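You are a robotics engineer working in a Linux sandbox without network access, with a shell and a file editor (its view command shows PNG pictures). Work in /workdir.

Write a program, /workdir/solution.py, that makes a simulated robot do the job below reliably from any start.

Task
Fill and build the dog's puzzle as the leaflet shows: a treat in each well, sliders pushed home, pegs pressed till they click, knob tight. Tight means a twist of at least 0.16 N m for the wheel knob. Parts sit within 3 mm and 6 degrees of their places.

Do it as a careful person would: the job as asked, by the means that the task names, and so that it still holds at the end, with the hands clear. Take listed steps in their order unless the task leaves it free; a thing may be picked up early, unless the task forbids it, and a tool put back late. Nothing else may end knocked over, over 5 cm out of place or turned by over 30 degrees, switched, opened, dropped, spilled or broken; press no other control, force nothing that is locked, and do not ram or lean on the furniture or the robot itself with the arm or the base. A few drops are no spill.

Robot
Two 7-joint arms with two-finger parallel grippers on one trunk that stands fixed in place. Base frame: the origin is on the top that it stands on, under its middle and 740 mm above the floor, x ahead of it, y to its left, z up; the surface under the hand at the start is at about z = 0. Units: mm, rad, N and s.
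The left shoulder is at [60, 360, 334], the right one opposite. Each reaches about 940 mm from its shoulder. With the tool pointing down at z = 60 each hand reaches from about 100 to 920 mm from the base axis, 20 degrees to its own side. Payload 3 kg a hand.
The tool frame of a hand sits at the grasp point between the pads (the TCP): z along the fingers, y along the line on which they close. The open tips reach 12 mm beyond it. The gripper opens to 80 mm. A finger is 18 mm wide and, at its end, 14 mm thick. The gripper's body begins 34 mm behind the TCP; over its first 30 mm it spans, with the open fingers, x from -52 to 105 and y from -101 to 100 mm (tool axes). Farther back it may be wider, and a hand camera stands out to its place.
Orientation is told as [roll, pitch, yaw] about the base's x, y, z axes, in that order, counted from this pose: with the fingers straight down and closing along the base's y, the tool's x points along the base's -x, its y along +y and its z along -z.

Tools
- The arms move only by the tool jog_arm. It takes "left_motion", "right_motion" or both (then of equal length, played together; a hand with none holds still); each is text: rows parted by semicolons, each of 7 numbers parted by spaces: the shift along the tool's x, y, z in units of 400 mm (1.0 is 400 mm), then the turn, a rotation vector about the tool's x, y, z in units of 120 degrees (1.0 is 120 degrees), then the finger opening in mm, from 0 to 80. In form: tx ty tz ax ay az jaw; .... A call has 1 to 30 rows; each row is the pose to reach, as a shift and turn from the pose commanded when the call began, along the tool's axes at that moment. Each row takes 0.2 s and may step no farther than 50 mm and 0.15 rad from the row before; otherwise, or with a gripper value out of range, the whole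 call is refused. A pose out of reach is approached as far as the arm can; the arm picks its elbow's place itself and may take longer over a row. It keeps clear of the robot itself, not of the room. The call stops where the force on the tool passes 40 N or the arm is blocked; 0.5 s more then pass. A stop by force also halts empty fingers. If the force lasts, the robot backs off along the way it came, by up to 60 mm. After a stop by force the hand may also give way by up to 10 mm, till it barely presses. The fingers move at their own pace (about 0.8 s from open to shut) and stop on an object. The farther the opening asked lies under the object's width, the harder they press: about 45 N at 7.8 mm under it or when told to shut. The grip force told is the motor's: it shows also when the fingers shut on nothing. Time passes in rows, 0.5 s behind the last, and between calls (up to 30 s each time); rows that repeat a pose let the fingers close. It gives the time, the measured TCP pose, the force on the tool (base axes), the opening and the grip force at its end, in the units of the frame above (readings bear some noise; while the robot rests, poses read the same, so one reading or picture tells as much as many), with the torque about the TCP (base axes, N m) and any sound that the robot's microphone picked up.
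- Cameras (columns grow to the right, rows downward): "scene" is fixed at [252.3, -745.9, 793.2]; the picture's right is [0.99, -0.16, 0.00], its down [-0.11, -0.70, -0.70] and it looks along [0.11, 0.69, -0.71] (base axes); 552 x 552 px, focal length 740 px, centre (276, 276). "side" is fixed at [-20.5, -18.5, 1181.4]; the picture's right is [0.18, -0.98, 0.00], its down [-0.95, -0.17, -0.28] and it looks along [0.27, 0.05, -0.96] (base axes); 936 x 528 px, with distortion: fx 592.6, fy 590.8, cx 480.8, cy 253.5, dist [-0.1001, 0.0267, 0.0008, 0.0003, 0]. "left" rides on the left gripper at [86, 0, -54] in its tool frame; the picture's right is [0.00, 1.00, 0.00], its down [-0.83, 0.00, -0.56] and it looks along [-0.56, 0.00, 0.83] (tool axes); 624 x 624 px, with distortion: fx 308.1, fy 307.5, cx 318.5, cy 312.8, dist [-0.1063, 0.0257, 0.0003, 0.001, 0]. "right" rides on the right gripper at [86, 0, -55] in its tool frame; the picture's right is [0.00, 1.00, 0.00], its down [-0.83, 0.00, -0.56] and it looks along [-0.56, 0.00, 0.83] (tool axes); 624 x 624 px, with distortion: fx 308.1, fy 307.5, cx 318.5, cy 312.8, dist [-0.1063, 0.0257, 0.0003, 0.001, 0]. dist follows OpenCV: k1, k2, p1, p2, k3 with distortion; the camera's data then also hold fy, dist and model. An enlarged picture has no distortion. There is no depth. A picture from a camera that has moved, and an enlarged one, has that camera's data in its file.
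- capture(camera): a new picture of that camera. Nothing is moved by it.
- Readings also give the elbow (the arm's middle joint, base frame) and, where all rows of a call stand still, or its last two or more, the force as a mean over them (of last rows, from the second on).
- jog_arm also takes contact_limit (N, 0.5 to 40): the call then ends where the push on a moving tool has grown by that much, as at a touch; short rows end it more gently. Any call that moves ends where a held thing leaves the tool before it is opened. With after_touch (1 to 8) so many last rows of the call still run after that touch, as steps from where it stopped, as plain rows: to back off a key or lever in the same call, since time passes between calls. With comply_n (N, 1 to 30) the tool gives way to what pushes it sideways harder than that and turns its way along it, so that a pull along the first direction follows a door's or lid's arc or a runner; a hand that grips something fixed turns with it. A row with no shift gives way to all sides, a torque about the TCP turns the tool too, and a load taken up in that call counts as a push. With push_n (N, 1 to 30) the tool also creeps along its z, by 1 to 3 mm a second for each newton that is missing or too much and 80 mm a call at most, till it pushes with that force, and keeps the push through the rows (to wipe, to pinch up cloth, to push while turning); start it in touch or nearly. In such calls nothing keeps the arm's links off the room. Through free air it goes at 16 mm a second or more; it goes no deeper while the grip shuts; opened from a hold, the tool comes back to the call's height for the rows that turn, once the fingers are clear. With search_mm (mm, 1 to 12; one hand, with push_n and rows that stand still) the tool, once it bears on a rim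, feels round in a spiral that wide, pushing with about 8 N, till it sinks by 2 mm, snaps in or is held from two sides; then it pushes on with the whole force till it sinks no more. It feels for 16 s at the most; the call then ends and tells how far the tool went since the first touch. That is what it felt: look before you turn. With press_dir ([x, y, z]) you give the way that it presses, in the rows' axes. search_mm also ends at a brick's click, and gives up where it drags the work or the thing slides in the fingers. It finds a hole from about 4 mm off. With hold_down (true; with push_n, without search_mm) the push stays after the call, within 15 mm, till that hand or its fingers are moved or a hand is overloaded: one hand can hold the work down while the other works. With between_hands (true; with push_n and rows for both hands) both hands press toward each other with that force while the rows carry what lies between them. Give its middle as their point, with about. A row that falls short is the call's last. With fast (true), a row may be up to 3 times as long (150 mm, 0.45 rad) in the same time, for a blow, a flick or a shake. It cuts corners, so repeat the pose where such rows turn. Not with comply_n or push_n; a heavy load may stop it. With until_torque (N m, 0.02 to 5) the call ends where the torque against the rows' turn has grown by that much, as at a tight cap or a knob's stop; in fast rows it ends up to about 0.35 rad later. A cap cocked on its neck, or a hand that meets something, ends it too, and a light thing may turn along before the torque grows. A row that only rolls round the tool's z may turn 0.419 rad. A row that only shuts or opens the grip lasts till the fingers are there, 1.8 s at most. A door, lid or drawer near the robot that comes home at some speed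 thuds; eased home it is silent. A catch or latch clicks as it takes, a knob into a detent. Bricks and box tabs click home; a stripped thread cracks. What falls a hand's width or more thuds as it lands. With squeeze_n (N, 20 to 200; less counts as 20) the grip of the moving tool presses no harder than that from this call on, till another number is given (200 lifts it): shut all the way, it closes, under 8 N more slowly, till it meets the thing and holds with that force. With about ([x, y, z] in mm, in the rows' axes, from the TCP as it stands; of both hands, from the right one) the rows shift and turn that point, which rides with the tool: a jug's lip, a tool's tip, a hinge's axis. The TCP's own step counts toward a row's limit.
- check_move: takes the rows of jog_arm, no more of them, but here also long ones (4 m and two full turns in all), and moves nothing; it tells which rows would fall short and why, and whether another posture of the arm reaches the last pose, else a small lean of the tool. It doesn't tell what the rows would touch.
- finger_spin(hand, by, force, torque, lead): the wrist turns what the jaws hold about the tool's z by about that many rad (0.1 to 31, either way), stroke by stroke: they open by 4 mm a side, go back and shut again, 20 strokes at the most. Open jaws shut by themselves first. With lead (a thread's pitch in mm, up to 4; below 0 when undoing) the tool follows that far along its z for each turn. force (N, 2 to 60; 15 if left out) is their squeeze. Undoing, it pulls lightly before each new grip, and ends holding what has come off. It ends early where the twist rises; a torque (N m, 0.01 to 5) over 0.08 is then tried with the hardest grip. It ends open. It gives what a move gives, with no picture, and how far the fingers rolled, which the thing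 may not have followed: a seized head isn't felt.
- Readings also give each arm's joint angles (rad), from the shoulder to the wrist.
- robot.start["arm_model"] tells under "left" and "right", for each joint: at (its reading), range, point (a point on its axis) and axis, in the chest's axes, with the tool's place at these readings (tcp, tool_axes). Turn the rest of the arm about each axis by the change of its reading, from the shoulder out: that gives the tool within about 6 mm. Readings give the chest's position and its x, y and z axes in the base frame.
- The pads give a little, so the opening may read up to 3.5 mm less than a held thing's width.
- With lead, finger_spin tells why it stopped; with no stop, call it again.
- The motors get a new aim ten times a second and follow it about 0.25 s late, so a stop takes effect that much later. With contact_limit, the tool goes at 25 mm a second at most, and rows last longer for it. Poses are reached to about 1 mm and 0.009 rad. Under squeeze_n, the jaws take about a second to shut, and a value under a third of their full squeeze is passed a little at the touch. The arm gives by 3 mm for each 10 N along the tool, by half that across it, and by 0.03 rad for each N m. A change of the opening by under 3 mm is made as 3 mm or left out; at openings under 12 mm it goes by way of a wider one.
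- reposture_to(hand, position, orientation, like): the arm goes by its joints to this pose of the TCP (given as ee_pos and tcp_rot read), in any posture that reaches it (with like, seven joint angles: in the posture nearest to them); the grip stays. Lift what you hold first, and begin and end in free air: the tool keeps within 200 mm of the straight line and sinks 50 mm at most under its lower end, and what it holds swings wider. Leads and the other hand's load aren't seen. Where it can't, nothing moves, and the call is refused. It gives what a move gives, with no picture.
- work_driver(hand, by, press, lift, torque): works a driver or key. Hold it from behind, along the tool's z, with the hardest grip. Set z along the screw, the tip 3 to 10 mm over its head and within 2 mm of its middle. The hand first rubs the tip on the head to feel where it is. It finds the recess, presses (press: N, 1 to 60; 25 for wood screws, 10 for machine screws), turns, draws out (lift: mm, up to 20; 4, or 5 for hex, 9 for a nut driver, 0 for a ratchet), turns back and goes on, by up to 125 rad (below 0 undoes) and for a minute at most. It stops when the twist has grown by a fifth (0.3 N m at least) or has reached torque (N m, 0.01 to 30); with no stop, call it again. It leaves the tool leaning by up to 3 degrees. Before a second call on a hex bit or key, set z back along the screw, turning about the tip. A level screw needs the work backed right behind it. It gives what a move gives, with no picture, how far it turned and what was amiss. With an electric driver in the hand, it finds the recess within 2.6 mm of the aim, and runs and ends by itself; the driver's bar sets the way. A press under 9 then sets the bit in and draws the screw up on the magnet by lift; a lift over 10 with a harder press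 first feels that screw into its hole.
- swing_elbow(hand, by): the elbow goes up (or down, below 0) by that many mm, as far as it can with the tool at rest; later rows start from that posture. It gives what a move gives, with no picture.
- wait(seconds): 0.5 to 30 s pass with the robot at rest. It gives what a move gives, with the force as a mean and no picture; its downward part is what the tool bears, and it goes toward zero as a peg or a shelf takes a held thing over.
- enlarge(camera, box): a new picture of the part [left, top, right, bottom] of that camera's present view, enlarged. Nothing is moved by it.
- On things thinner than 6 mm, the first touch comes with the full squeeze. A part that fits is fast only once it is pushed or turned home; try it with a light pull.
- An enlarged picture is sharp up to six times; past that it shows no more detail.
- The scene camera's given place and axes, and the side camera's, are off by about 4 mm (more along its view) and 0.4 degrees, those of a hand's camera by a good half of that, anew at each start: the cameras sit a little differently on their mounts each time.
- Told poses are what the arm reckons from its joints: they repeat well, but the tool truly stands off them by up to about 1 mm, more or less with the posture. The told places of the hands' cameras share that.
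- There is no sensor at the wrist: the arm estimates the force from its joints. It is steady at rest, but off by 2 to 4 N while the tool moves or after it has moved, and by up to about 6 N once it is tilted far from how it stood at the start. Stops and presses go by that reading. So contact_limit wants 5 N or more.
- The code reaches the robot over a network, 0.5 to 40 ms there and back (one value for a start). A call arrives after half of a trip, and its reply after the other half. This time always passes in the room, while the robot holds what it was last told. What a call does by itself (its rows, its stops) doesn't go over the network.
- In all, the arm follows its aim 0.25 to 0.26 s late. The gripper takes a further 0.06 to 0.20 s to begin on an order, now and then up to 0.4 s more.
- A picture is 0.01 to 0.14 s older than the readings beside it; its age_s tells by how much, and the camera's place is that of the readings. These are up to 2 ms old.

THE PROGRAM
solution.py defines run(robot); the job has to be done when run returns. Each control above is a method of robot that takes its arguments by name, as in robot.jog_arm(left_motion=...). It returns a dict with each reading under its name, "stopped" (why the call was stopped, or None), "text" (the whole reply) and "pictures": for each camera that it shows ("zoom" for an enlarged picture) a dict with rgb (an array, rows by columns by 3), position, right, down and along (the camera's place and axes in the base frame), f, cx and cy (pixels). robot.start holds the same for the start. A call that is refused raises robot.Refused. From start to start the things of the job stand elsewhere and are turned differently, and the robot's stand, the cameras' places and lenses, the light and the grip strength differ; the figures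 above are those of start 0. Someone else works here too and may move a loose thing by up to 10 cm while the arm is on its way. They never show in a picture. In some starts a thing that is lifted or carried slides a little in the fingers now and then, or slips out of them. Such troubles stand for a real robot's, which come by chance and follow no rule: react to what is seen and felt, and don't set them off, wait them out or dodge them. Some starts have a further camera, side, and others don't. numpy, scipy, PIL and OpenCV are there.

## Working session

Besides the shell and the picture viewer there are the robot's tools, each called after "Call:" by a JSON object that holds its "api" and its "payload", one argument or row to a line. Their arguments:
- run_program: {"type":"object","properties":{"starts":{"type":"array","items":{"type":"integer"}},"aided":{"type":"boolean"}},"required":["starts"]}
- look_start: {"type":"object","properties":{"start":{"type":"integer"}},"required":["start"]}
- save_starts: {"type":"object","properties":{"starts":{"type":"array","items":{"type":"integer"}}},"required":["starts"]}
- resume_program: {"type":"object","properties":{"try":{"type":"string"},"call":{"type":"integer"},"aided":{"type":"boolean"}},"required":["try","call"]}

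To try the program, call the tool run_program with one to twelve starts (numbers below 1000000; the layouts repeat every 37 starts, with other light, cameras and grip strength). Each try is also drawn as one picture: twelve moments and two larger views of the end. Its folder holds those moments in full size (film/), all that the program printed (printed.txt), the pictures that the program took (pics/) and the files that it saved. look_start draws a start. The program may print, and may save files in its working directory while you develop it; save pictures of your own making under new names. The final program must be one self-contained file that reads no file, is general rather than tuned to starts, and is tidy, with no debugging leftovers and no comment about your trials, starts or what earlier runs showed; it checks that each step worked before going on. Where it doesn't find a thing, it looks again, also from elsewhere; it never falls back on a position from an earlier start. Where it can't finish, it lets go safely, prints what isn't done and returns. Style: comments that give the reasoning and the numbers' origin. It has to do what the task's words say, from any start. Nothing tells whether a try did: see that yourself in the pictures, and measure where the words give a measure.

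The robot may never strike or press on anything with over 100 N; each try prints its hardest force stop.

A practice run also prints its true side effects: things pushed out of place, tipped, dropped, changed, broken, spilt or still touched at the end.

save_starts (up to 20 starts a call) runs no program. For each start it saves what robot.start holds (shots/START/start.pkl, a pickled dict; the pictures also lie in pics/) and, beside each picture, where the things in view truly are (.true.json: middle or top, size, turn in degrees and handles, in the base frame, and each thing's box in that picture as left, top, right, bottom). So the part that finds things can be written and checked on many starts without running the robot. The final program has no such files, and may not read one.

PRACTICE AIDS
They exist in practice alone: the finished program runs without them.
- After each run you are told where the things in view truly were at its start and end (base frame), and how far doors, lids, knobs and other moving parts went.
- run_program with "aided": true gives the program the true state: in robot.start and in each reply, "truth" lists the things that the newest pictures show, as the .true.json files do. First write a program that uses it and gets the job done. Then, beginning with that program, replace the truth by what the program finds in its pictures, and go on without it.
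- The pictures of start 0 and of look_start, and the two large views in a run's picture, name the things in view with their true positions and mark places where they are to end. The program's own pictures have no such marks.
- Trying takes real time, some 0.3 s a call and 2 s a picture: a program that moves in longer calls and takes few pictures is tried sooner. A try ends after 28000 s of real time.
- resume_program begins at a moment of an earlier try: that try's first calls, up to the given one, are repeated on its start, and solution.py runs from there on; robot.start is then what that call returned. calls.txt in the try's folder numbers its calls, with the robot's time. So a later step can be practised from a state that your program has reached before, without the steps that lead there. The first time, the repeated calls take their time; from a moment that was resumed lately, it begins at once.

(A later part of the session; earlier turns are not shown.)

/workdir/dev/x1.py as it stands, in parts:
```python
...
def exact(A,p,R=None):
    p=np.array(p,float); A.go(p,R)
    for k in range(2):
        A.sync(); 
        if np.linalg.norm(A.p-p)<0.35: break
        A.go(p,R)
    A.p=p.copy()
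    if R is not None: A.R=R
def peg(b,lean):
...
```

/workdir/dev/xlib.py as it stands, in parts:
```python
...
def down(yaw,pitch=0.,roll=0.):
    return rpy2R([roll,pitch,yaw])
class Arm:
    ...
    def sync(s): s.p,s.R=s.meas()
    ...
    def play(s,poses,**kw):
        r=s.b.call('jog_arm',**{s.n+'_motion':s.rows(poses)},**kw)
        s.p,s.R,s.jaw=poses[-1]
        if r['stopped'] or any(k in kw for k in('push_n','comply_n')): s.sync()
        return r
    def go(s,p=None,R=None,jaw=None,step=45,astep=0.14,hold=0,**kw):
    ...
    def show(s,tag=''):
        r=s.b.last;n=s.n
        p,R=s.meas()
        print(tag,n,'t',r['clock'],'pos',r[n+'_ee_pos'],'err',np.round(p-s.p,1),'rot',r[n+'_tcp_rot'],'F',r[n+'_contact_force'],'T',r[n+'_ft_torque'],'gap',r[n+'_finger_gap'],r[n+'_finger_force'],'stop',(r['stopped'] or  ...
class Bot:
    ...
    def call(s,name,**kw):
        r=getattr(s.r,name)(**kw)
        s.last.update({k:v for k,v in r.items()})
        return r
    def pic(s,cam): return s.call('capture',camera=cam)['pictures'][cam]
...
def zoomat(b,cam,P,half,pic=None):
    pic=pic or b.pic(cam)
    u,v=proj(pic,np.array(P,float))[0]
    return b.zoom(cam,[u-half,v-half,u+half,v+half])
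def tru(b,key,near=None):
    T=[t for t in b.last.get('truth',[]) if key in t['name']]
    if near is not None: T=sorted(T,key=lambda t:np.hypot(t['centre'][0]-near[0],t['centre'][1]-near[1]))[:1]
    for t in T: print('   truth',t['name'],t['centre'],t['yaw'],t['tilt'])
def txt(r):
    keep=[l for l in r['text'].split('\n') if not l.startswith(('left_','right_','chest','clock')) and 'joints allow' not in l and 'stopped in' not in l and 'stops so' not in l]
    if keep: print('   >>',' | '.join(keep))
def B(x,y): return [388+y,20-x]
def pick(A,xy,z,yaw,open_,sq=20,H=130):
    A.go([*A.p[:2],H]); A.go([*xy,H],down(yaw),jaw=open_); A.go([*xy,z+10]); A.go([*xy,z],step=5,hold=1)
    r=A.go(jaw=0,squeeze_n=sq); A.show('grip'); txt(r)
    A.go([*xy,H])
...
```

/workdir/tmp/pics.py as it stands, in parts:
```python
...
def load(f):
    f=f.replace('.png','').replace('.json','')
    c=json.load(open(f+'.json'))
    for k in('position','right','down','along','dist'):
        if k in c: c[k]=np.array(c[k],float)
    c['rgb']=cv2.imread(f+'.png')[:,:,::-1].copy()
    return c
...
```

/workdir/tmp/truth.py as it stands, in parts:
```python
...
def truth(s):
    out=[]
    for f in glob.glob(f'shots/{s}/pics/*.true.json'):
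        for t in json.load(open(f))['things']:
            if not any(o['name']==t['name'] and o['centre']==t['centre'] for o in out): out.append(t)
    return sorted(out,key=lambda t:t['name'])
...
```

```bash
cd /workdir; ls; ls runs; cat runs/013_start74/log.txt; echo ------; cat runs/013_start111/log.txt; echo -----; cat dev/xlib.py; cat dev/x1.py
```

```text
dev
pics
runs
shots
solution.py
start0
tmp
003_start0
004_start0
005_start0
006_start0
007_start0
008_start0
009_start0
010_start11
010_start17
010_start19
010_start2
010_start7
010_start9
011_start2
011_start20
011_start24
011_start9
013_start0
013_start111
013_start37
013_start74
grip right t 6.3 pos [377.9, -194.0, 22.2] err [-0.1  0.   0.2] rot [0.0, 0.002, -0.209] F [0.0, 2.3, 0.9] T [-0.21, -0.11, -0.06] gap 13.4 30.1 stop 
hover -2 right t 10.0 pos [343.5, -99.0, 64.1] err [0.5 1.  0.1] rot [-0.005, 0.0, -0.003] F [-1.1, 0.9, 1.0] T [-0.06, -0.06, 0.14] gap 13.4 29.6 stop 
down right t 11.9 pos [343.1, -99.5, 60.1] err [0. 0. 0.] rot [-0.005, 0.0, -0.003] F [-0.9, 1.7, 2.4] T [-0.11, -0.09, 0.19] gap 13.4 30.0 stop stopped in row 6 (right hand): the force on the tool changed by as much as 
   truth puzzle slider [344.0, -100.0, 51.0] 90.0 0
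hover -1.3 right t 14.8 pos [343.3, -100.1, 64.1] err [ 0.3 -0.8  0.1] rot [-0.002, 0.007, 0.003] F [-0.2, 0.5, 2.0] T [-0.02, 0.0, 0.15] gap 13.4 30.1 stop 
down right t 16.6 pos [343.5, -99.9, 59.9] err [0. 0. 0.] rot [-0.002, 0.007, 0.003] F [0.1, 0.8, 2.8] T [-0.16, -0.13, 0.22] gap 13.4 30.1 stop stopped in row 6 (right hand): the force on the tool changed by as much as 
   truth puzzle slider [344.0, -100.0, 52.0] 90.0 0
hover 1.3 right t 19.5 pos [342.4, -96.3, 64.0] err [-0.6  0.4  0. ] rot [0.0, 0.004, 0.004] F [-0.4, -0.2, 1.2] T [-0.05, -0.18, 0.08] gap 13.4 29.8 stop 
down right t 21.3 pos [342.9, -95.7, 60.2] err [0. 0. 0.] rot [0.0, 0.004, 0.004] F [0.5, 0.4, 2.5] T [-0.08, -0.03, 0.21] gap 13.4 30.2 stop stopped in row 6 (right hand): the force on the tool changed by as much as 
   truth puzzle slider [343.0, -96.0, 52.0] 90.0 0
hover 0.7 right t 23.5 pos [342.9, -97.4, 64.1] err [-0.1 -0.1  0.1] rot [-0.002, -0.004, 0.004] F [0.4, -0.6, 1.5] T [-0.12, 0.05, 0.3] gap 13.4 29.4 stop 
down right t 26.9 pos [343.4, -97.5, 53.4] err [0. 0. 0.] rot [-0.002, -0.004, 0.002] F [1.7, 0.0, 2.1] T [-0.05, 0.28, 0.17] gap 13.4 29.4 stop stopped in row 14 (right hand): the force on the tool changed by as much as
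   truth puzzle slider [344.0, -98.0, 45.0] 90.0 0
hover -0.7 right t 29.9 pos [342.9, -98.4, 64.0] err [-0.1  0.3  0. ] rot [-0.002, -0.003, 0.002] F [0.9, 1.3, 0.9] T [-0.29, 0.08, 0.02] gap 13.4 30.9 stop 
down right t 31.7 pos [342.9, -98.5, 59.9] err [0. 0. 0.] rot [-0.002, -0.003, 0.002] F [-0.1, 2.5, 0.9] T [-0.35, -0.09, 0.12] gap 13.4 30.0 stop stopped in row 7 (right hand): the force on the tool changed by as much as 
   truth puzzle slider [343.0, -99.0, 51.0] 90.0 0
hover 0 right t 34.6 pos [343.4, -97.7, 64.2] err [0.4 0.3 0.2] rot [0.002, 0.003, 0.002] F [-0.6, 0.7, 1.3] T [-0.11, 0.01, -0.14] gap 13.4 29.6 stop 
down right t 38.0 pos [343.5, -97.6, 53.1] err [0. 0. 0.] rot [0.002, 0.003, 0.002] F [0.0, 1.2, 1.5] T [-0.14, 0.0, 0.13] gap 13.4 29.8 stop stopped in row 14 (right hand): the force on the tool changed by as much as
   truth puzzle slider [344.0, -98.0, 45.0] 90.0 0
down right t 42.8 pos [343.2, -99.0, 60.1] err [0. 0. 0.] rot [-0.002, -0.005, 0.002] F [-1.0, 1.4, 1.0] T [-0.11, -0.11, 0.01] gap 13.4 29.4 stop stopped in row 7 (right hand): the force on the tool changed by as much as 
slide -25 right t 45.3 pos [362.6, -98.1, 60.4] err [-0.4 -0.1 -0.2] rot [0.0, -0.005, 0.002] F [-1.4, 2.3, 1.0] T [-0.33, -0.18, 0.06] gap 13.4 30.0 stop 
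   truth puzzle slider [363.0, -98.0, 52.0] 90.0 0
   truth puzzle board [388.0, 20.0, 37.0] -90.0 0
slide -15 right t 46.6 pos [371.1, -98.2, 60.1] err [-1.9 -0.2 -0.5] rot [-0.001, 0.0, 0.002] F [-4.2, 1.3, 0.7] T [-0.01, 0.03, 0.12] gap 13.4 29.7 stop 
   truth puzzle slider [371.0, -98.0, 52.0] 90.0 0
   truth puzzle board [388.0, 20.0, 37.0] -90.0 0
slide 0 right t 48.1 pos [385.4, -97.9, 60.2] err [-2.6  0.1 -0.4] rot [-0.002, 0.0, 0.007] F [-6.7, 1.1, 3.1] T [0.04, -0.05, 0.42] gap 13.4 29.9 stop 
   truth puzzle slider [385.0, -98.0, 52.0] 91.0 1
   truth puzzle board [397.0, 20.0, 37.0] -87.0 0
   truth puzzle slider [385.0, -98.0, 48.0] 90.0 11
------
grip right t 6.8 pos [537.6, -207.2, 35.7] err [-0.4 -0.2 -0.3] rot [0.0, 0.0, 0.0] F [0.2, 0.1, -0.1] T [0.05, -0.06, 0.03] gap 21.8 26.1 stop 
   truth yellow cone [538.0, -207.0, 115.0] 9.0 0
down right t 13.7 pos [323.7, 20.1, 59.7] err [0. 0. 0.] rot [0.0, 0.0, 0.0] F [0.3, -2.3, -0.8] T [0.22, -0.08, -0.01] gap 21.6 25.5 stop stopped in row 12 (right hand): the force on the tool changed by as much as
   truth yellow cone [324.0, 20.0, 45.0] 9.0 0
press right t 14.6 pos [323.7, 20.1, 59.7] err [0.  0.  1.5] rot [0.0, 0.0, 0.0] F [-0.4, -3.2, 2.4] T [0.2, -0.08, -0.01] gap 21.6 25.6 stop 
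press right t 15.6 pos [323.7, 20.1, 59.7] err [0. 0. 3.] rot [0.0, 0.0, 0.0] F [-1.7, -5.0, 7.7] T [0.18, -0.05, -0.02] gap 21.6 25.9 stop 
press right t 16.5 pos [323.7, 20.1, 59.7] err [0.  0.  4.5] rot [0.0, 0.0, 0.0] F [-2.4, -5.9, 10.5] T [0.17, -0.05, -0.02] gap 21.6 25.9 stop 
   truth yellow cone [325.0, 20.0, 45.0] 9.0 0
grip left t 30.4 pos [368.8, 199.6, 14.7] err [-0.2 -0.4 -0.3] rot [0.002, 0.002, 1.572] F [-0.9, 1.3, 0.4] T [-0.15, -0.07, 0.24] gap 20.2 20.5 stop 
   truth round dog treat [368.0, 201.0, 126.0] -2.0 90
down left t 39.5 pos [470.2, 480.7, 15.0] err [0. 0. 0.] rot [-0.004, 0.872, 1.569] F [-0.3, 1.3, 1.8] T [0.21, -0.22, 0.22] gap 19.9 20.4 stop stopped in row 11 (left hand): the force on the tool changed by as much as 
   truth round dog treat [470.0, 478.0, 12.0] -28.0 40
   truth round dog treat [471.0, 488.0, 8.0] -38.0 0
-----
import numpy as np, cv2, math, pickle
from scipy.spatial.transform import Rotation as Rot
R0=np.diag([-1.,1.,-1.])
def rpy2R(r): return Rot.from_euler('xyz',r).as_matrix()@R0
def R2rpy(R): return Rot.from_matrix(R@R0.T).as_euler('xyz')
def down(yaw,pitch=0.,roll=0.):
    return rpy2R([roll,pitch,yaw])
class Arm:
    def __init__(s,bot,name):
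        s.b=bot; s.n=name; s.jaw=min(80,max(0,s.b.last[name+'_finger_gap'])); s.sync()
    def meas(s):
        r=s.b.last
        return np.array(r[s.n+'_ee_pos'],float),rpy2R(r[s.n+'_tcp_rot'])
    def sync(s): s.p,s.R=s.meas()
    def rows(s,poses):
        out=[]
        for p,R,j in poses:
            t=s.R.T@(p-s.p)/400
            a=Rot.from_matrix(s.R.T@R).as_rotvec()/math.radians(120)
            out.append(' '.join('%.6f'%v for v in (*t,*a))+' %.2f'%j)
        return '; '.join(out)
    def play(s,poses,**kw):
        r=s.b.call('jog_arm',**{s.n+'_motion':s.rows(poses)},**kw)
        s.p,s.R,s.jaw=poses[-1]
        if r['stopped'] or any(k in kw for k in('push_n','comply_n')): s.sync()
        return r
    def go(s,p=None,R=None,jaw=None,step=45,astep=0.14,hold=0,**kw):
        p=s.p.copy() if p is None else np.array(p,float); R=s.R if R is None else R; jaw=s.jaw if jaw is None else jaw
        rv=Rot.from_matrix(R@s.R.T).as_rotvec()
        n=max(1,int(math.ceil(max(np.linalg.norm(p-s.p)/step,np.linalg.norm(rv)/astep))))
        poses=[(s.p+(p-s.p)*k/n,Rot.from_rotvec(rv*k/n).as_matrix()@s.R,jaw) for k in range(1,n+1)]
        poses+= [poses[-1]]*hold
        for i in range(0,len(poses),30):
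            r=s.play(poses[i:i+30],**kw)
            if r['stopped']: break
        return r
    def show(s,tag=''):
        r=s.b.last;n=s.n
        p,R=s.meas()
        print(tag,n,'t',r['clock'],'pos',r[n+'_ee_pos'],'err',np.round(p-s.p,1),'rot',r[n+'_tcp_rot'],'F',r[n+'_contact_force'],'T',r[n+'_ft_torque'],'gap',r[n+'_finger_gap'],r[n+'_finger_force'],'stop',(r['stopped'] or '')[:75])
class Bot:
    def __init__(s,robot):
        s.r=robot; s.last=dict(robot.start); s.L=Arm(s,'left'); s.R=Arm(s,'right'); s.k=0
    def call(s,name,**kw):
        r=getattr(s.r,name)(**kw)
        s.last.update({k:v for k,v in r.items()})
        return r
    def pic(s,cam): return s.call('capture',camera=cam)['pictures'][cam]
    def zoom(s,cam,box): return s.call('enlarge',camera=cam,box=[int(v) for v in box])['pictures']['zoom']
def proj(c,P):
    d=np.atleast_2d(P)-c['position']
    z=d@c['along']; x=d@c['right']/z; y=d@c['down']/z
    if 'dist' in c:
        k1,k2,p1,p2,k3=c['dist']; r2=x*x+y*y; g=1+k1*r2+k2*r2*r2+k3*r2**3
        x,y=x*g+2*p1*x*y+p2*(r2+2*x*x), y*g+p1*(r2+2*y*y)+2*p2*x*y
    return np.stack([c['cx']+c['f']*x,c['cy']+c.get('fy',c['f'])*y],-1)
def save(name,p):
    pickle.dump(p,open(name+'.pkl','wb'))
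CAM=np.array([86.,0,-54.5])
def look(A,target,dist,yaw=0.,pitch=0.,**kw):
    R=down(yaw,pitch)
    al=R@np.array([-0.562,0,0.827])
    p=np.array(target,float)-al*dist-R@CAM
    r=A.go(p,R,hold=1,**kw); A.show('look')
def zoomat(b,cam,P,half,pic=None):
    pic=pic or b.pic(cam)
    u,v=proj(pic,np.array(P,float))[0]
    return b.zoom(cam,[u-half,v-half,u+half,v+half])
def tru(b,key,near=None):
    T=[t for t in b.last.get('truth',[]) if key in t['name']]
    if near is not None: T=sorted(T,key=lambda t:np.hypot(t['centre'][0]-near[0],t['centre'][1]-near[1]))[:1]
    for t in T: print('   truth',t['name'],t['centre'],t['yaw'],t['tilt'])
def txt(r):
    keep=[l for l in r['text'].split('\n') if not l.startswith(('left_','right_','chest','clock')) and 'joints allow' not in l and 'stopped in' not in l and 'stops so' not in l]
    if keep: print('   >>',' | '.join(keep))
def B(x,y): return [388+y,20-x]
def pick(A,xy,z,yaw,open_,sq=20,H=130):
    A.go([*A.p[:2],H]); A.go([*xy,H],down(yaw),jaw=open_); A.go([*xy,z+10]); A.go([*xy,z],step=5,hold=1)
    r=A.go(jaw=0,squeeze_n=sq); A.show('grip'); txt(r)
    A.go([*xy,H])
def both(b,pl,Rl,pr,Rr,fast=False,hold=0):
    n=1
    st,ast=(140,0.42) if fast else (45,0.14)
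    for A,p,R in((b.L,pl,Rl),(b.R,pr,Rr)):
        n=max(n,int(math.ceil(max(np.linalg.norm(np.array(p)-A.p)/st,np.linalg.norm(Rot.from_matrix(R@A.R.T).as_rotvec())/ast))))
    kw={}
    for A,p,R in((b.L,pl,Rl),(b.R,pr,Rr)):
        p=np.array(p,float); rv=Rot.from_matrix(R@A.R.T).as_rotvec()
        poses=[(A.p+(p-A.p)*k/n,Rot.from_rotvec(rv*k/n).as_matrix()@A.R,A.jaw) for k in range(1,n+1)]
        kw[A.n+'_motion']=A.rows(poses+[poses[-1]]*hold); A.p,A.R=p,R
    if fast: kw['fast']=True
    return b.call('jog_arm',**kw)
def lpic(b,cam,name,box=None):
    p=b.pic(cam) if box is None else b.zoom(cam,box)
    d=dict(p); d['ee']=b.last[cam+'_ee_pos']; d['rot']=b.last[cam+'_tcp_rot']; d['q']=b.last[cam+'_joint angles']
    d['rgb']=cv2.imencode('.png',p['rgb'])[1]
    pickle.dump(d,open(name+'.pkl','wb'))
    return p
import sys
def exact(A,p,R=None):
    p=np.array(p,float); A.go(p,R)
    for k in range(2):
        A.sync(); 
        if np.linalg.norm(A.p-p)<0.35: break
        A.go(p,R)
    A.p=p.copy()
    if R is not None: A.R=R
def peg(b,lean):
    A=b.R; rad=math.radians
    A.go([300,-259,150],down(0)); b.pic('right'); tru(b,'peg')
    t=min((t for t in b.last['truth'] if 'peg' in t['name']),key=lambda t:abs(t['centre'][1]+259)); print(t)
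    sh=np.array([0.71,-0.70]); H=np.array(t['centre'][:2])-sh*6
    pick(A,H,13.3,math.atan2(-sh[1],-sh[0])-math.pi,35,30); p=b.pic('right'); zoomat(b,'right',A.p,75,p); tru(b,'peg',A.p)
    # shank points along -tool x
    Q=np.array([420,-520.])
    if lean>0:
        A.go([*Q,130],down(math.pi/2)); A.go(R=down(math.pi))   # shank +x*cos(pi) -> -x ; head to +x
    else:
        A.go([*Q,130],down(0))
    A.go([*Q,25]); A.go([*Q,13.6],step=3); A.go(jaw=30,hold=1); A.go([*Q,100]); b.pic('right'); tru(b,'peg',Q)
    A.go(R=down(math.pi/2 if lean>0 else 0)); A.go(R=down(0)); R=down(0,rad(lean))
    z=15.5
    A.go([*Q,80],R); p=b.pic('right'); zoomat(b,'right',[*Q,9],70,p)
    A.go([*Q,25]); A.go([*Q,z],step=3); A.show('at')
    A.go(jaw=0,squeeze_n=30); A.show('grip'); P0,Rm=A.meas()
    A.go([*Q,120]);  p=b.pic('right'); zoomat(b,'right',A.p+[0,0,-6],80,p); tru(b,'peg',Q)
    sh=np.array([-1.,0,0]) if lean>0 else np.array([1.,0,0])
    tip=Rm.T@(np.array([*Q,9])+sh*22-P0); print('tip',tip,'axis',Rm.T@sh)
    R=down(math.pi/2,rad(lean-90)) if lean>0 else down(-math.pi/2,rad(lean+90))
    hole=np.array([*B(118,-8),31.])
    if lean<0:
        R=down(math.pi,rad(lean+90))
    A.go([400,-300,170],down(math.pi/2,0)); A.go(hole-R@tip+[0,0,60],R); A.show('above')
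    exact(A,hole-R@tip+[0,0,6],R); p=b.pic('right'); zoomat(b,'right',hole+[0,0,12],90,p); tru(b,'peg',hole); A.show('hover')
    zoomat(b,'side',hole,45)
    r=A.go(hole-R@tip+[0,0,-9],step=1,contact_limit=6); A.show('touch'); txt(r); print('tip at',A.meas()[0]+A.meas()[1]@tip-hole); tru(b,'peg',hole)
    p=b.pic('right'); zoomat(b,'right',hole+[0,0,12],90,p)
    A.go(jaw=28,hold=2); A.go(A.p+[0,0,70]); b.pic('right'); tru(b,'peg',hole)
    A.sync(); A.go([*hole[:2],120],down(math.pi/2),jaw=0); A.go([*hole[:2],82]);  p=b.pic('right'); zoomat(b,'right',hole+[0,0,12],90,p); tru(b,'peg',hole)
    r=A.go([*hole[:2],60],step=1.5,contact_limit=5); A.show('top'); txt(r)
    for k in range(16):
        r=A.go(A.p+[0,0,-1],hold=1); A.show('press'); txt(r)
        if b.last['right_contact_force'][2]>30 or r['stopped']: break
    A.go(A.p+[0,0,50]); b.pic('right'); tru(b,'peg',hole); tru(b,'board')
def slider(b):
    A=b.R
    pick(A,(378,-194),22,math.radians(78-90),35,40); A.sync()
    for off in (-2,-1.3,1.3,0.7,-0.7,0):
        S=B(118-off,-45)
        exact(A,[*S,64],down(0)); A.show('hover %g'%off)
        if off in(-2,0): p=b.pic('right'); zoomat(b,'right',A.p+[0,0,-20],120,p)
        r=A.go([*S,50],step=1,contact_limit=5); A.show('down'); tru(b,'slider',S)
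        if A.p[2]<54: good=off
        A.go(A.p+[0,0,10]); A.sync()
    exact(A,[*B(118-good,-45),64],down(0)); r=A.go([*B(118-good,-45),50],step=1,contact_limit=5); A.show('down')
    A.go(A.p+[0,0,0.5]); z=A.p[2]
    for y in (-25,-15,0,20,40,52,56,58,59,60,61,62,63,64,65,66):
        r=A.go([*B(118-good,y),z],step=4,hold=1); A.show('slide %d'%y); txt(r); tru(b,'slider',A.p); tru(b,'board')
        if abs(b.last['right_contact_force'][0])>6: break
    A.go(jaw=25,hold=1); A.go(A.p+[0,0,70]); A.sync(); b.pic('right'); tru(b,'slider',A.p)
def cone(b):
    A=b.R
    pick(A,(538,-207),36,0,40,25); p=b.pic('right'); zoomat(b,'right',A.p+[0,0,-15],100,p); tru(b,'yellow')
    W=B(0,-64); A.go([*W,130]); A.go([*W,74]); p=b.pic('right'); zoomat(b,'right',A.p+[0,0,-25],100,p)
    r=A.go([*W,50],step=1.5,contact_limit=5); A.show('down'); txt(r); tru(b,'yellow')
    for k in range(3):
        r=A.go(A.p+[0,0,-1.5],hold=1); A.show('press'); txt(r)
    A.go(A.p+[0,0,4]); A.go(jaw=35,hold=1); A.go(A.p+[0,0,70]); p=b.pic('right'); zoomat(b,'right',[*W,45],70,p); tru(b,'yellow')
    A.go([400,-400,300]); A=b.L
    pick(A,(369,200),15,math.pi/2,32,20); p=b.pic('left'); zoomat(b,'left',A.p,70,p); tru(b,'treat',A.p)
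    Q=[470,480]
    R=down(math.pi/2,math.radians(50))
    A.go([*Q,130]); A.go([*Q,60],R); A.go([*Q,28]); r=A.go([*Q,12],step=1.5,contact_limit=5); A.show('down'); tru(b,'treat',Q)
    A.go(jaw=34,hold=1); A.go([*Q,100]); b.pic('left'); tru(b,'treat',Q)
def run(robot):
    sys.stdout=open('log.txt','w',buffering=1)
    b=Bot(robot); k=round(robot.start['left_ee_pos'][0])
    if k==515: peg(b,50)
    if k==582: peg(b,-28)
    if k==553: slider(b)
    if k==543: cone(b)
```

```bash
cd /workdir; cat tmp/truth.py; python3 -c "
import sys; sys.path.insert(0,'tmp')
from truth import truth
for t in truth(0): print(t)
import pickle
d=pickle.load(open('shots/0/start.pkl','rb'))
print(d.keys()); print(d['arm_model'])
print(d['text'] if 'text' in d else '')
"; ls dev tmp
```

```text
import json,glob,pickle
def truth(s):
    out=[]
    for f in glob.glob(f'shots/{s}/pics/*.true.json'):
        for t in json.load(open(f))['things']:
            if not any(o['name']==t['name'] and o['centre']==t['centre'] for o in out): out.append(t)
    return sorted(out,key=lambda t:t['name'])
if __name__=='__main__':
    import collections
    names=collections.Counter()
    for s in range(37):
        T=truth(s)
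        st=pickle.load(open(f'shots/{s}/start.pkl','rb'))
        b=[t for t in T if t['name']=='puzzle board'][0]
        for t in T: names[(t['name'],tuple(t['size']))]+=1
        odd=[(t['name'][-6:],t['centre'],t['tilt']) for t in T if (t['tilt']>2 or t['foot_top_z'][0]>1)]
        print(s,b['centre'][:2],b['yaw'],len(T),st['left_ee_pos'],st['right_ee_pos'],odd)
    for k,v in names.items(): print(k,v)
{'name': 'blue cone', 'centre': [296.0, -319.0, 21.0], 'size': [38.0, 38.0, 41.0], 'yaw': 71.0, 'tilt': 0, 'foot_top_z': [0.0, 41.0], 'box': [641, 279, 660, 298]}
{'name': 'puzzle board', 'centre': [388.0, 20.0, 37.0], 'size': [310.0, 210.0, 74.0], 'yaw': -90.0, 'tilt': 0, 'foot_top_z': [0.0, 74.0], 'box': [413, 158, 576, 278]}
{'name': 'puzzle slider', 'centre': [537.0, -69.0, 14.0], 'size': [40.0, 44.0, 27.0], 'yaw': -169.0, 'tilt': 0, 'foot_top_z': [0.0, 27.0], 'box': [536, 154, 557, 172]}
{'name': 'puzzle slider', 'centre': [378.0, -194.0, 14.0], 'size': [40.0, 44.0, 27.0], 'yaw': 78.0, 'tilt': 0, 'foot_top_z': [0.0, 27.0], 'box': [583, 229, 606, 254]}
{'name': 'red cone', 'centre': [555.0, -332.0, 21.0], 'size': [38.0, 38.0, 41.0], 'yaw': 95.0, 'tilt': 0, 'foot_top_z': [0.0, 41.0], 'box': [659, 165, 677, 183]}
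{'name': 'round dog treat', 'centre': [565.0, 263.0, 8.0], 'size': [22.0, 22.0, 15.0], 'yaw': 44.0, 'tilt': 0, 'foot_top_z': [0.0, 15.0], 'box': [396, 122, 406, 132]}
{'name': 'round dog treat', 'centre': [369.0, 200.0, 11.0], 'size': [22.0, 22.0, 15.0], 'yaw': -3.0, 'tilt': 90, 'foot_top_z': [-4.0, 26.0], 'box': [405, 206, 414, 218]}
{'name': 'round dog treat', 'centre': [570.0, 72.0, 8.0], 'size': [22.0, 22.0, 15.0], 'yaw': 163.0, 'tilt': 0, 'foot_top_z': [0.0, 15.0], 'box': [481, 133, 491, 144]}
{'name': 'round dog treat', 'centre': [138.0, 262.0, 8.0], 'size': [22.0, 22.0, 15.0], 'yaw': -97.0, 'tilt': 0, 'foot_top_z': [0.0, 15.0], 'box': [350, 308, 362, 319]}
{'name': 'round dog treat', 'centre': [184.0, 343.0, 8.0], 'size': [22.0, 22.0, 15.0], 'yaw': -36.0, 'tilt': 0, 'foot_top_z': [0.0, 15.0], 'box': [317, 279, 328, 291]}
{'name': 'round dog treat', 'centre': [479.0, 378.0, 8.0], 'size': [22.0, 22.0, 15.0], 'yaw': -174.0, 'tilt': 0, 'foot_top_z': [0.0, 15.0], 'box': [336, 148, 347, 159]}
{'name': 'round dog treat', 'centre': [214.0, 102.0, 8.0], 'size': [22.0, 22.0, 15.0], 'yaw': 12.0, 'tilt': 0, 'foot_top_z': [0.0, 15.0], 'box': [435, 285, 446, 297]}
{'name': 'round dog treat', 'centre': [234.0, 54.0, 8.0], 'size': [22.0, 22.0, 15.0], 'yaw': 79.0, 'tilt': 0, 'foot_top_z': [0.0, 15.0], 'box': [461, 280, 472, 292]}
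{'name': 'wheel collar', 'centre': [575.0, 531.0, 5.0], 'size': [24.0, 23.0, 9.0], 'yaw': -65.0, 'tilt': 0, 'foot_top_z': [0.0, 9.0], 'box': [282, 103, 293, 111]}
{'name': 'window wheel', 'centre': [479.0, 261.0, 11.0], 'size': [101.0, 101.0, 22.0], 'yaw': -86.0, 'tilt': 0, 'foot_top_z': [0.0, 22.0], 'box': [370, 140, 417, 185]}
{'name': 'yellow cone', 'centre': [538.0, -207.0, 21.0], 'size': [38.0, 38.0, 41.0], 'yaw': 9.0, 'tilt': 0, 'foot_top_z': [0.0, 41.0], 'box': [601, 161, 619, 180]}
dict_keys(['stopped', 'text', 'clock', 'left_ee_pos', 'left_tcp_rot', 'left_contact_force', 'left_ft_torque', 'left_finger_gap', 'left_finger_force', 'left_joint angles', 'left_elbow', 'right_ee_pos', 'right_tcp_rot', 'right_contact_force', 'right_ft_torque', 'right_finger_gap', 'right_finger_force', 'right_joint angles', 'right_elbow', 'chest position', 'chest axes', 'pictures', 'arm_model'])
{'left': {'at': [-0.07557, -0.19705, 0.0171, 2.45638, 0.00436, 0.88191, -0.06178], 'range': [[-2.86234, 2.86234], [-1.72788, 1.72788], [-2.86234, 2.86234], [0.10472, 3.03687], [-2.86234, 2.86234], [-0.57596, 3.12414], [-3.64774, 2.07694]], 'point': [[60.0, 360.0, 0.0], [60.0, 360.0, 0.0], [-1.7, 355.3, 309.9], [79.1, 360.0, 326.1], [427.4, 381.1, 145.8], [427.4, 381.1, 145.8], [515.2, 386.6, 38.8]], 'axis': [[0.0, 0.0, -1.0], [-0.0755, 0.9971, 0.0], [0.1952, 0.0148, -0.9806], [-0.0588, 0.9983, 0.0034], [-0.7707, -0.0475, 0.6354], [-0.0615, 0.9981, 0.0], [-0.0003, 0.0, 1.0]], 'slides': [False, False, False, False, False, False, False], 'tcp': [515.3, 386.6, -61.2], 'tool_axes': [[-1.0, 0.0003, -0.0003], [0.0003, 1.0, 0.0], [0.0003, 0.0, -1.0]]}, 'right': {'at': [0.49358, 0.28082, 0.06877, 1.86349, -0.02251, 0.99606, 0.57194], 'range': [[-2.86234, 2.86234], [-1.72788, 1.72788], [-2.86234, 2.86234],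 [0.10472, 3.03687], [-2.86234, 2.86234], [-0.57596, 3.12414], [-3.64774, 2.07694]], 'point': [[60.0, -360.0, 0.0], [60.0, -360.0, 0.0], [137.1, -318.5, 303.7], [204.1, -276.0, 280.8], [514.0, -78.7, 142.0], [514.0, -78.7, 142.0], [588.2, -31.0, 35.2]], 'axis': [[0.0, 0.0, 1.0], [-0.4738, 0.8806, 0.0], [0.2441, 0.1313, 0.9608], [-0.5309, 0.8472, 0.0191], [0.7066, 0.4549, -0.542], [-0.5413, 0.8409, 0.0001], [0.0015, 0.0012, -1.0]], 'slides': [False, False, False, False, False, False, False], 'tcp': [588.3, -30.8, -64.8], 'tool_axes': [[-1.0, 0.0, -0.0015], [0.0, 1.0, 0.0012], [0.0015, 0.0012, -1.0]]}}
clock: 0.0
left_ee_pos: [515.4, 386.5, 272.7]
left_tcp_rot: [0.0, 0.0, 0.0]
left_contact_force: [0.0, 0.0, 0.0]
left_ft_torque: [0.0, 0.0, 0.0]
left_finger_gap: 80.0
left_finger_force: 0.1
left_joint angles: [-0.075, -0.197, 0.017, 2.456, 0.003, 0.881, -0.061]
left_elbow: [79.1, 360.0, 659.8]
right_ee_pos: [588.3, -30.7, 269.1]
right_tcp_rot: [0.002, -0.002, 0.0]
right_contact_force: [0.0, 0.0, 0.0]
right_ft_torque: [0.0, 0.0, 0.0]
right_finger_gap: 80.0
right_finger_force: 0.1
right_joint angles: [0.494, 0.281, 0.068, 1.864, -0.023, 0.997, 0.572]
right_elbow: [204.0, -275.8, 614.9]
chest position: [-0.1, -0.0, 333.8]
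chest axes: [[1.0, 0.0, 0.0], [0.0, 1.0, 0.0], [0.0, 0.0, 1.0]]
dev:
x1.py
xlib.py
xsurvey.py

tmp:
a.py
l.txt
m1.png
m2.png
m3.png
m4.png
mont.py
pics.py
pk.py
truth.py
```

```bash
cd /workdir; python3 - <<'E'
s=open('dev/x1.py').read()
s=s.replace("""    t=min((t for t in b.last['truth'] if 'peg' in t['name']),key=lambda t:abs(t['centre'][1]+259)); print(t)
    sh=np.array([0.71,-0.70]); H=np.array(t['centre'][:2])-sh*6
""","""    sh=np.array([0.71,-0.70]); H=np.array([350.,-259])-sh*6
""")
i=s.index('def slider(b)')
s=s[:i]+'''
def slider(b):
    A=b.R
    pick(A,(378,-194),22,math.radians(78-90),35,40); A.sync()
    for off in (-2.0,):
        S=B(118-off,-45)
        A.go([*S,80],down(0)); exact(A,[*S,62],down(0)); A.show('hover %g'%off)
        r=A.go(hold=1,push_n=8,search_mm=4); A.show('search'); txt(r); tru(b,'slider',S)
    p=b.pic('right'); zoomat(b,'right',A.p+[0,0,-20],120,p); tru(b,'slider',S); tru(b,'board')
    A.go(A.p+[0,0,2.5],hold=1); A.show('up'); z=A.p[2]; y0=A.p[1]
    for y in (-25,-15,0,20,40,52,56,58,59,60,61,62,63,64,65,66):
        r=A.go([B(118,y)[0],y0,z],step=5,hold=1); A.show('slide %d'%y); txt(r); tru(b,'slider',A.p); tru(b,'board')
        if abs(b.last['right_contact_force'][0])>6: break
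    A.go(jaw=25,hold=1); A.go(A.p+[0,0,70]); A.sync(); p=b.pic('right'); tru(b,'slider',A.p); zoomat(b,'right',[*B(118,62),40],90,p)
def post(b):
    A=b.L; P=np.array(B(0,39.))
    for name,xy,z,yaw,op,hov,off in(('wheel',(479,261),20.6,math.radians(4),45,98,(1.5,1.3)),('collar',(575,531),14.5,0,36,92,(-1.5,1.3)),('knob',(594,396.5),16.7,0,46,94,(1.2,-1.2))):
        pick(A,xy,z,yaw,op,30,140)
        A.go([*P,140],down(0)); exact(A,[*(P+off),hov+4],down(0)); A.show('hover '+name)
        p=b.pic('left'); zoomat(b,'left',A.p+[0,0,-20],120,p); tru(b,name); tru(b,'board')
        r=A.go(hold=1,push_n=8,search_mm=4); A.show('search'); txt(r); tru(b,name); tru(b,'board')
        if name=='knob':
            A.go(jaw=42,hold=1); A.go(R=down(1.7),astep=0.41)
            for k in range(8):
                A.go(jaw=0,squeeze_n=25); A.show('shut')
                poses=[(A.p,down(1.7-0.41*i),0) for i in range(1,12)]
                r=A.play(poses,push_n=4,until_torque=0.25); A.show('turn'); txt(r); tru(b,name); tru(b,'board')
                if r['stopped']: break
                y=1.7-0.41*11
                poses=[(A.p,A.R,42)]+[(A.p,down(y+0.41*i),42) for i in range(1,12)]
                r=A.play(poses); A.show('back')
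            r=b.call('finger_spin',hand='left',by=1.0,force=15,torque=0.3,lead=1.25); A.sync(); A.show('spin'); txt(r)
        A.go(jaw=op,hold=1); A.go([*A.p[:2],140]); A.sync()
def run(robot):
    sys.stdout=open('log.txt','w',buffering=1)
    b=Bot(robot); k=round(robot.start['left_ee_pos'][0])
    if k==515: peg(b,50)
    if k==582: peg(b,-28)
    if k==553: slider(b)
    if k==543: post(b)
'''
open('dev/x2.py','w').write(s)
E
cat dev/xlib.py dev/x2.py > solution.py; python3 -c "import solution"
```

```text
(no output)
```

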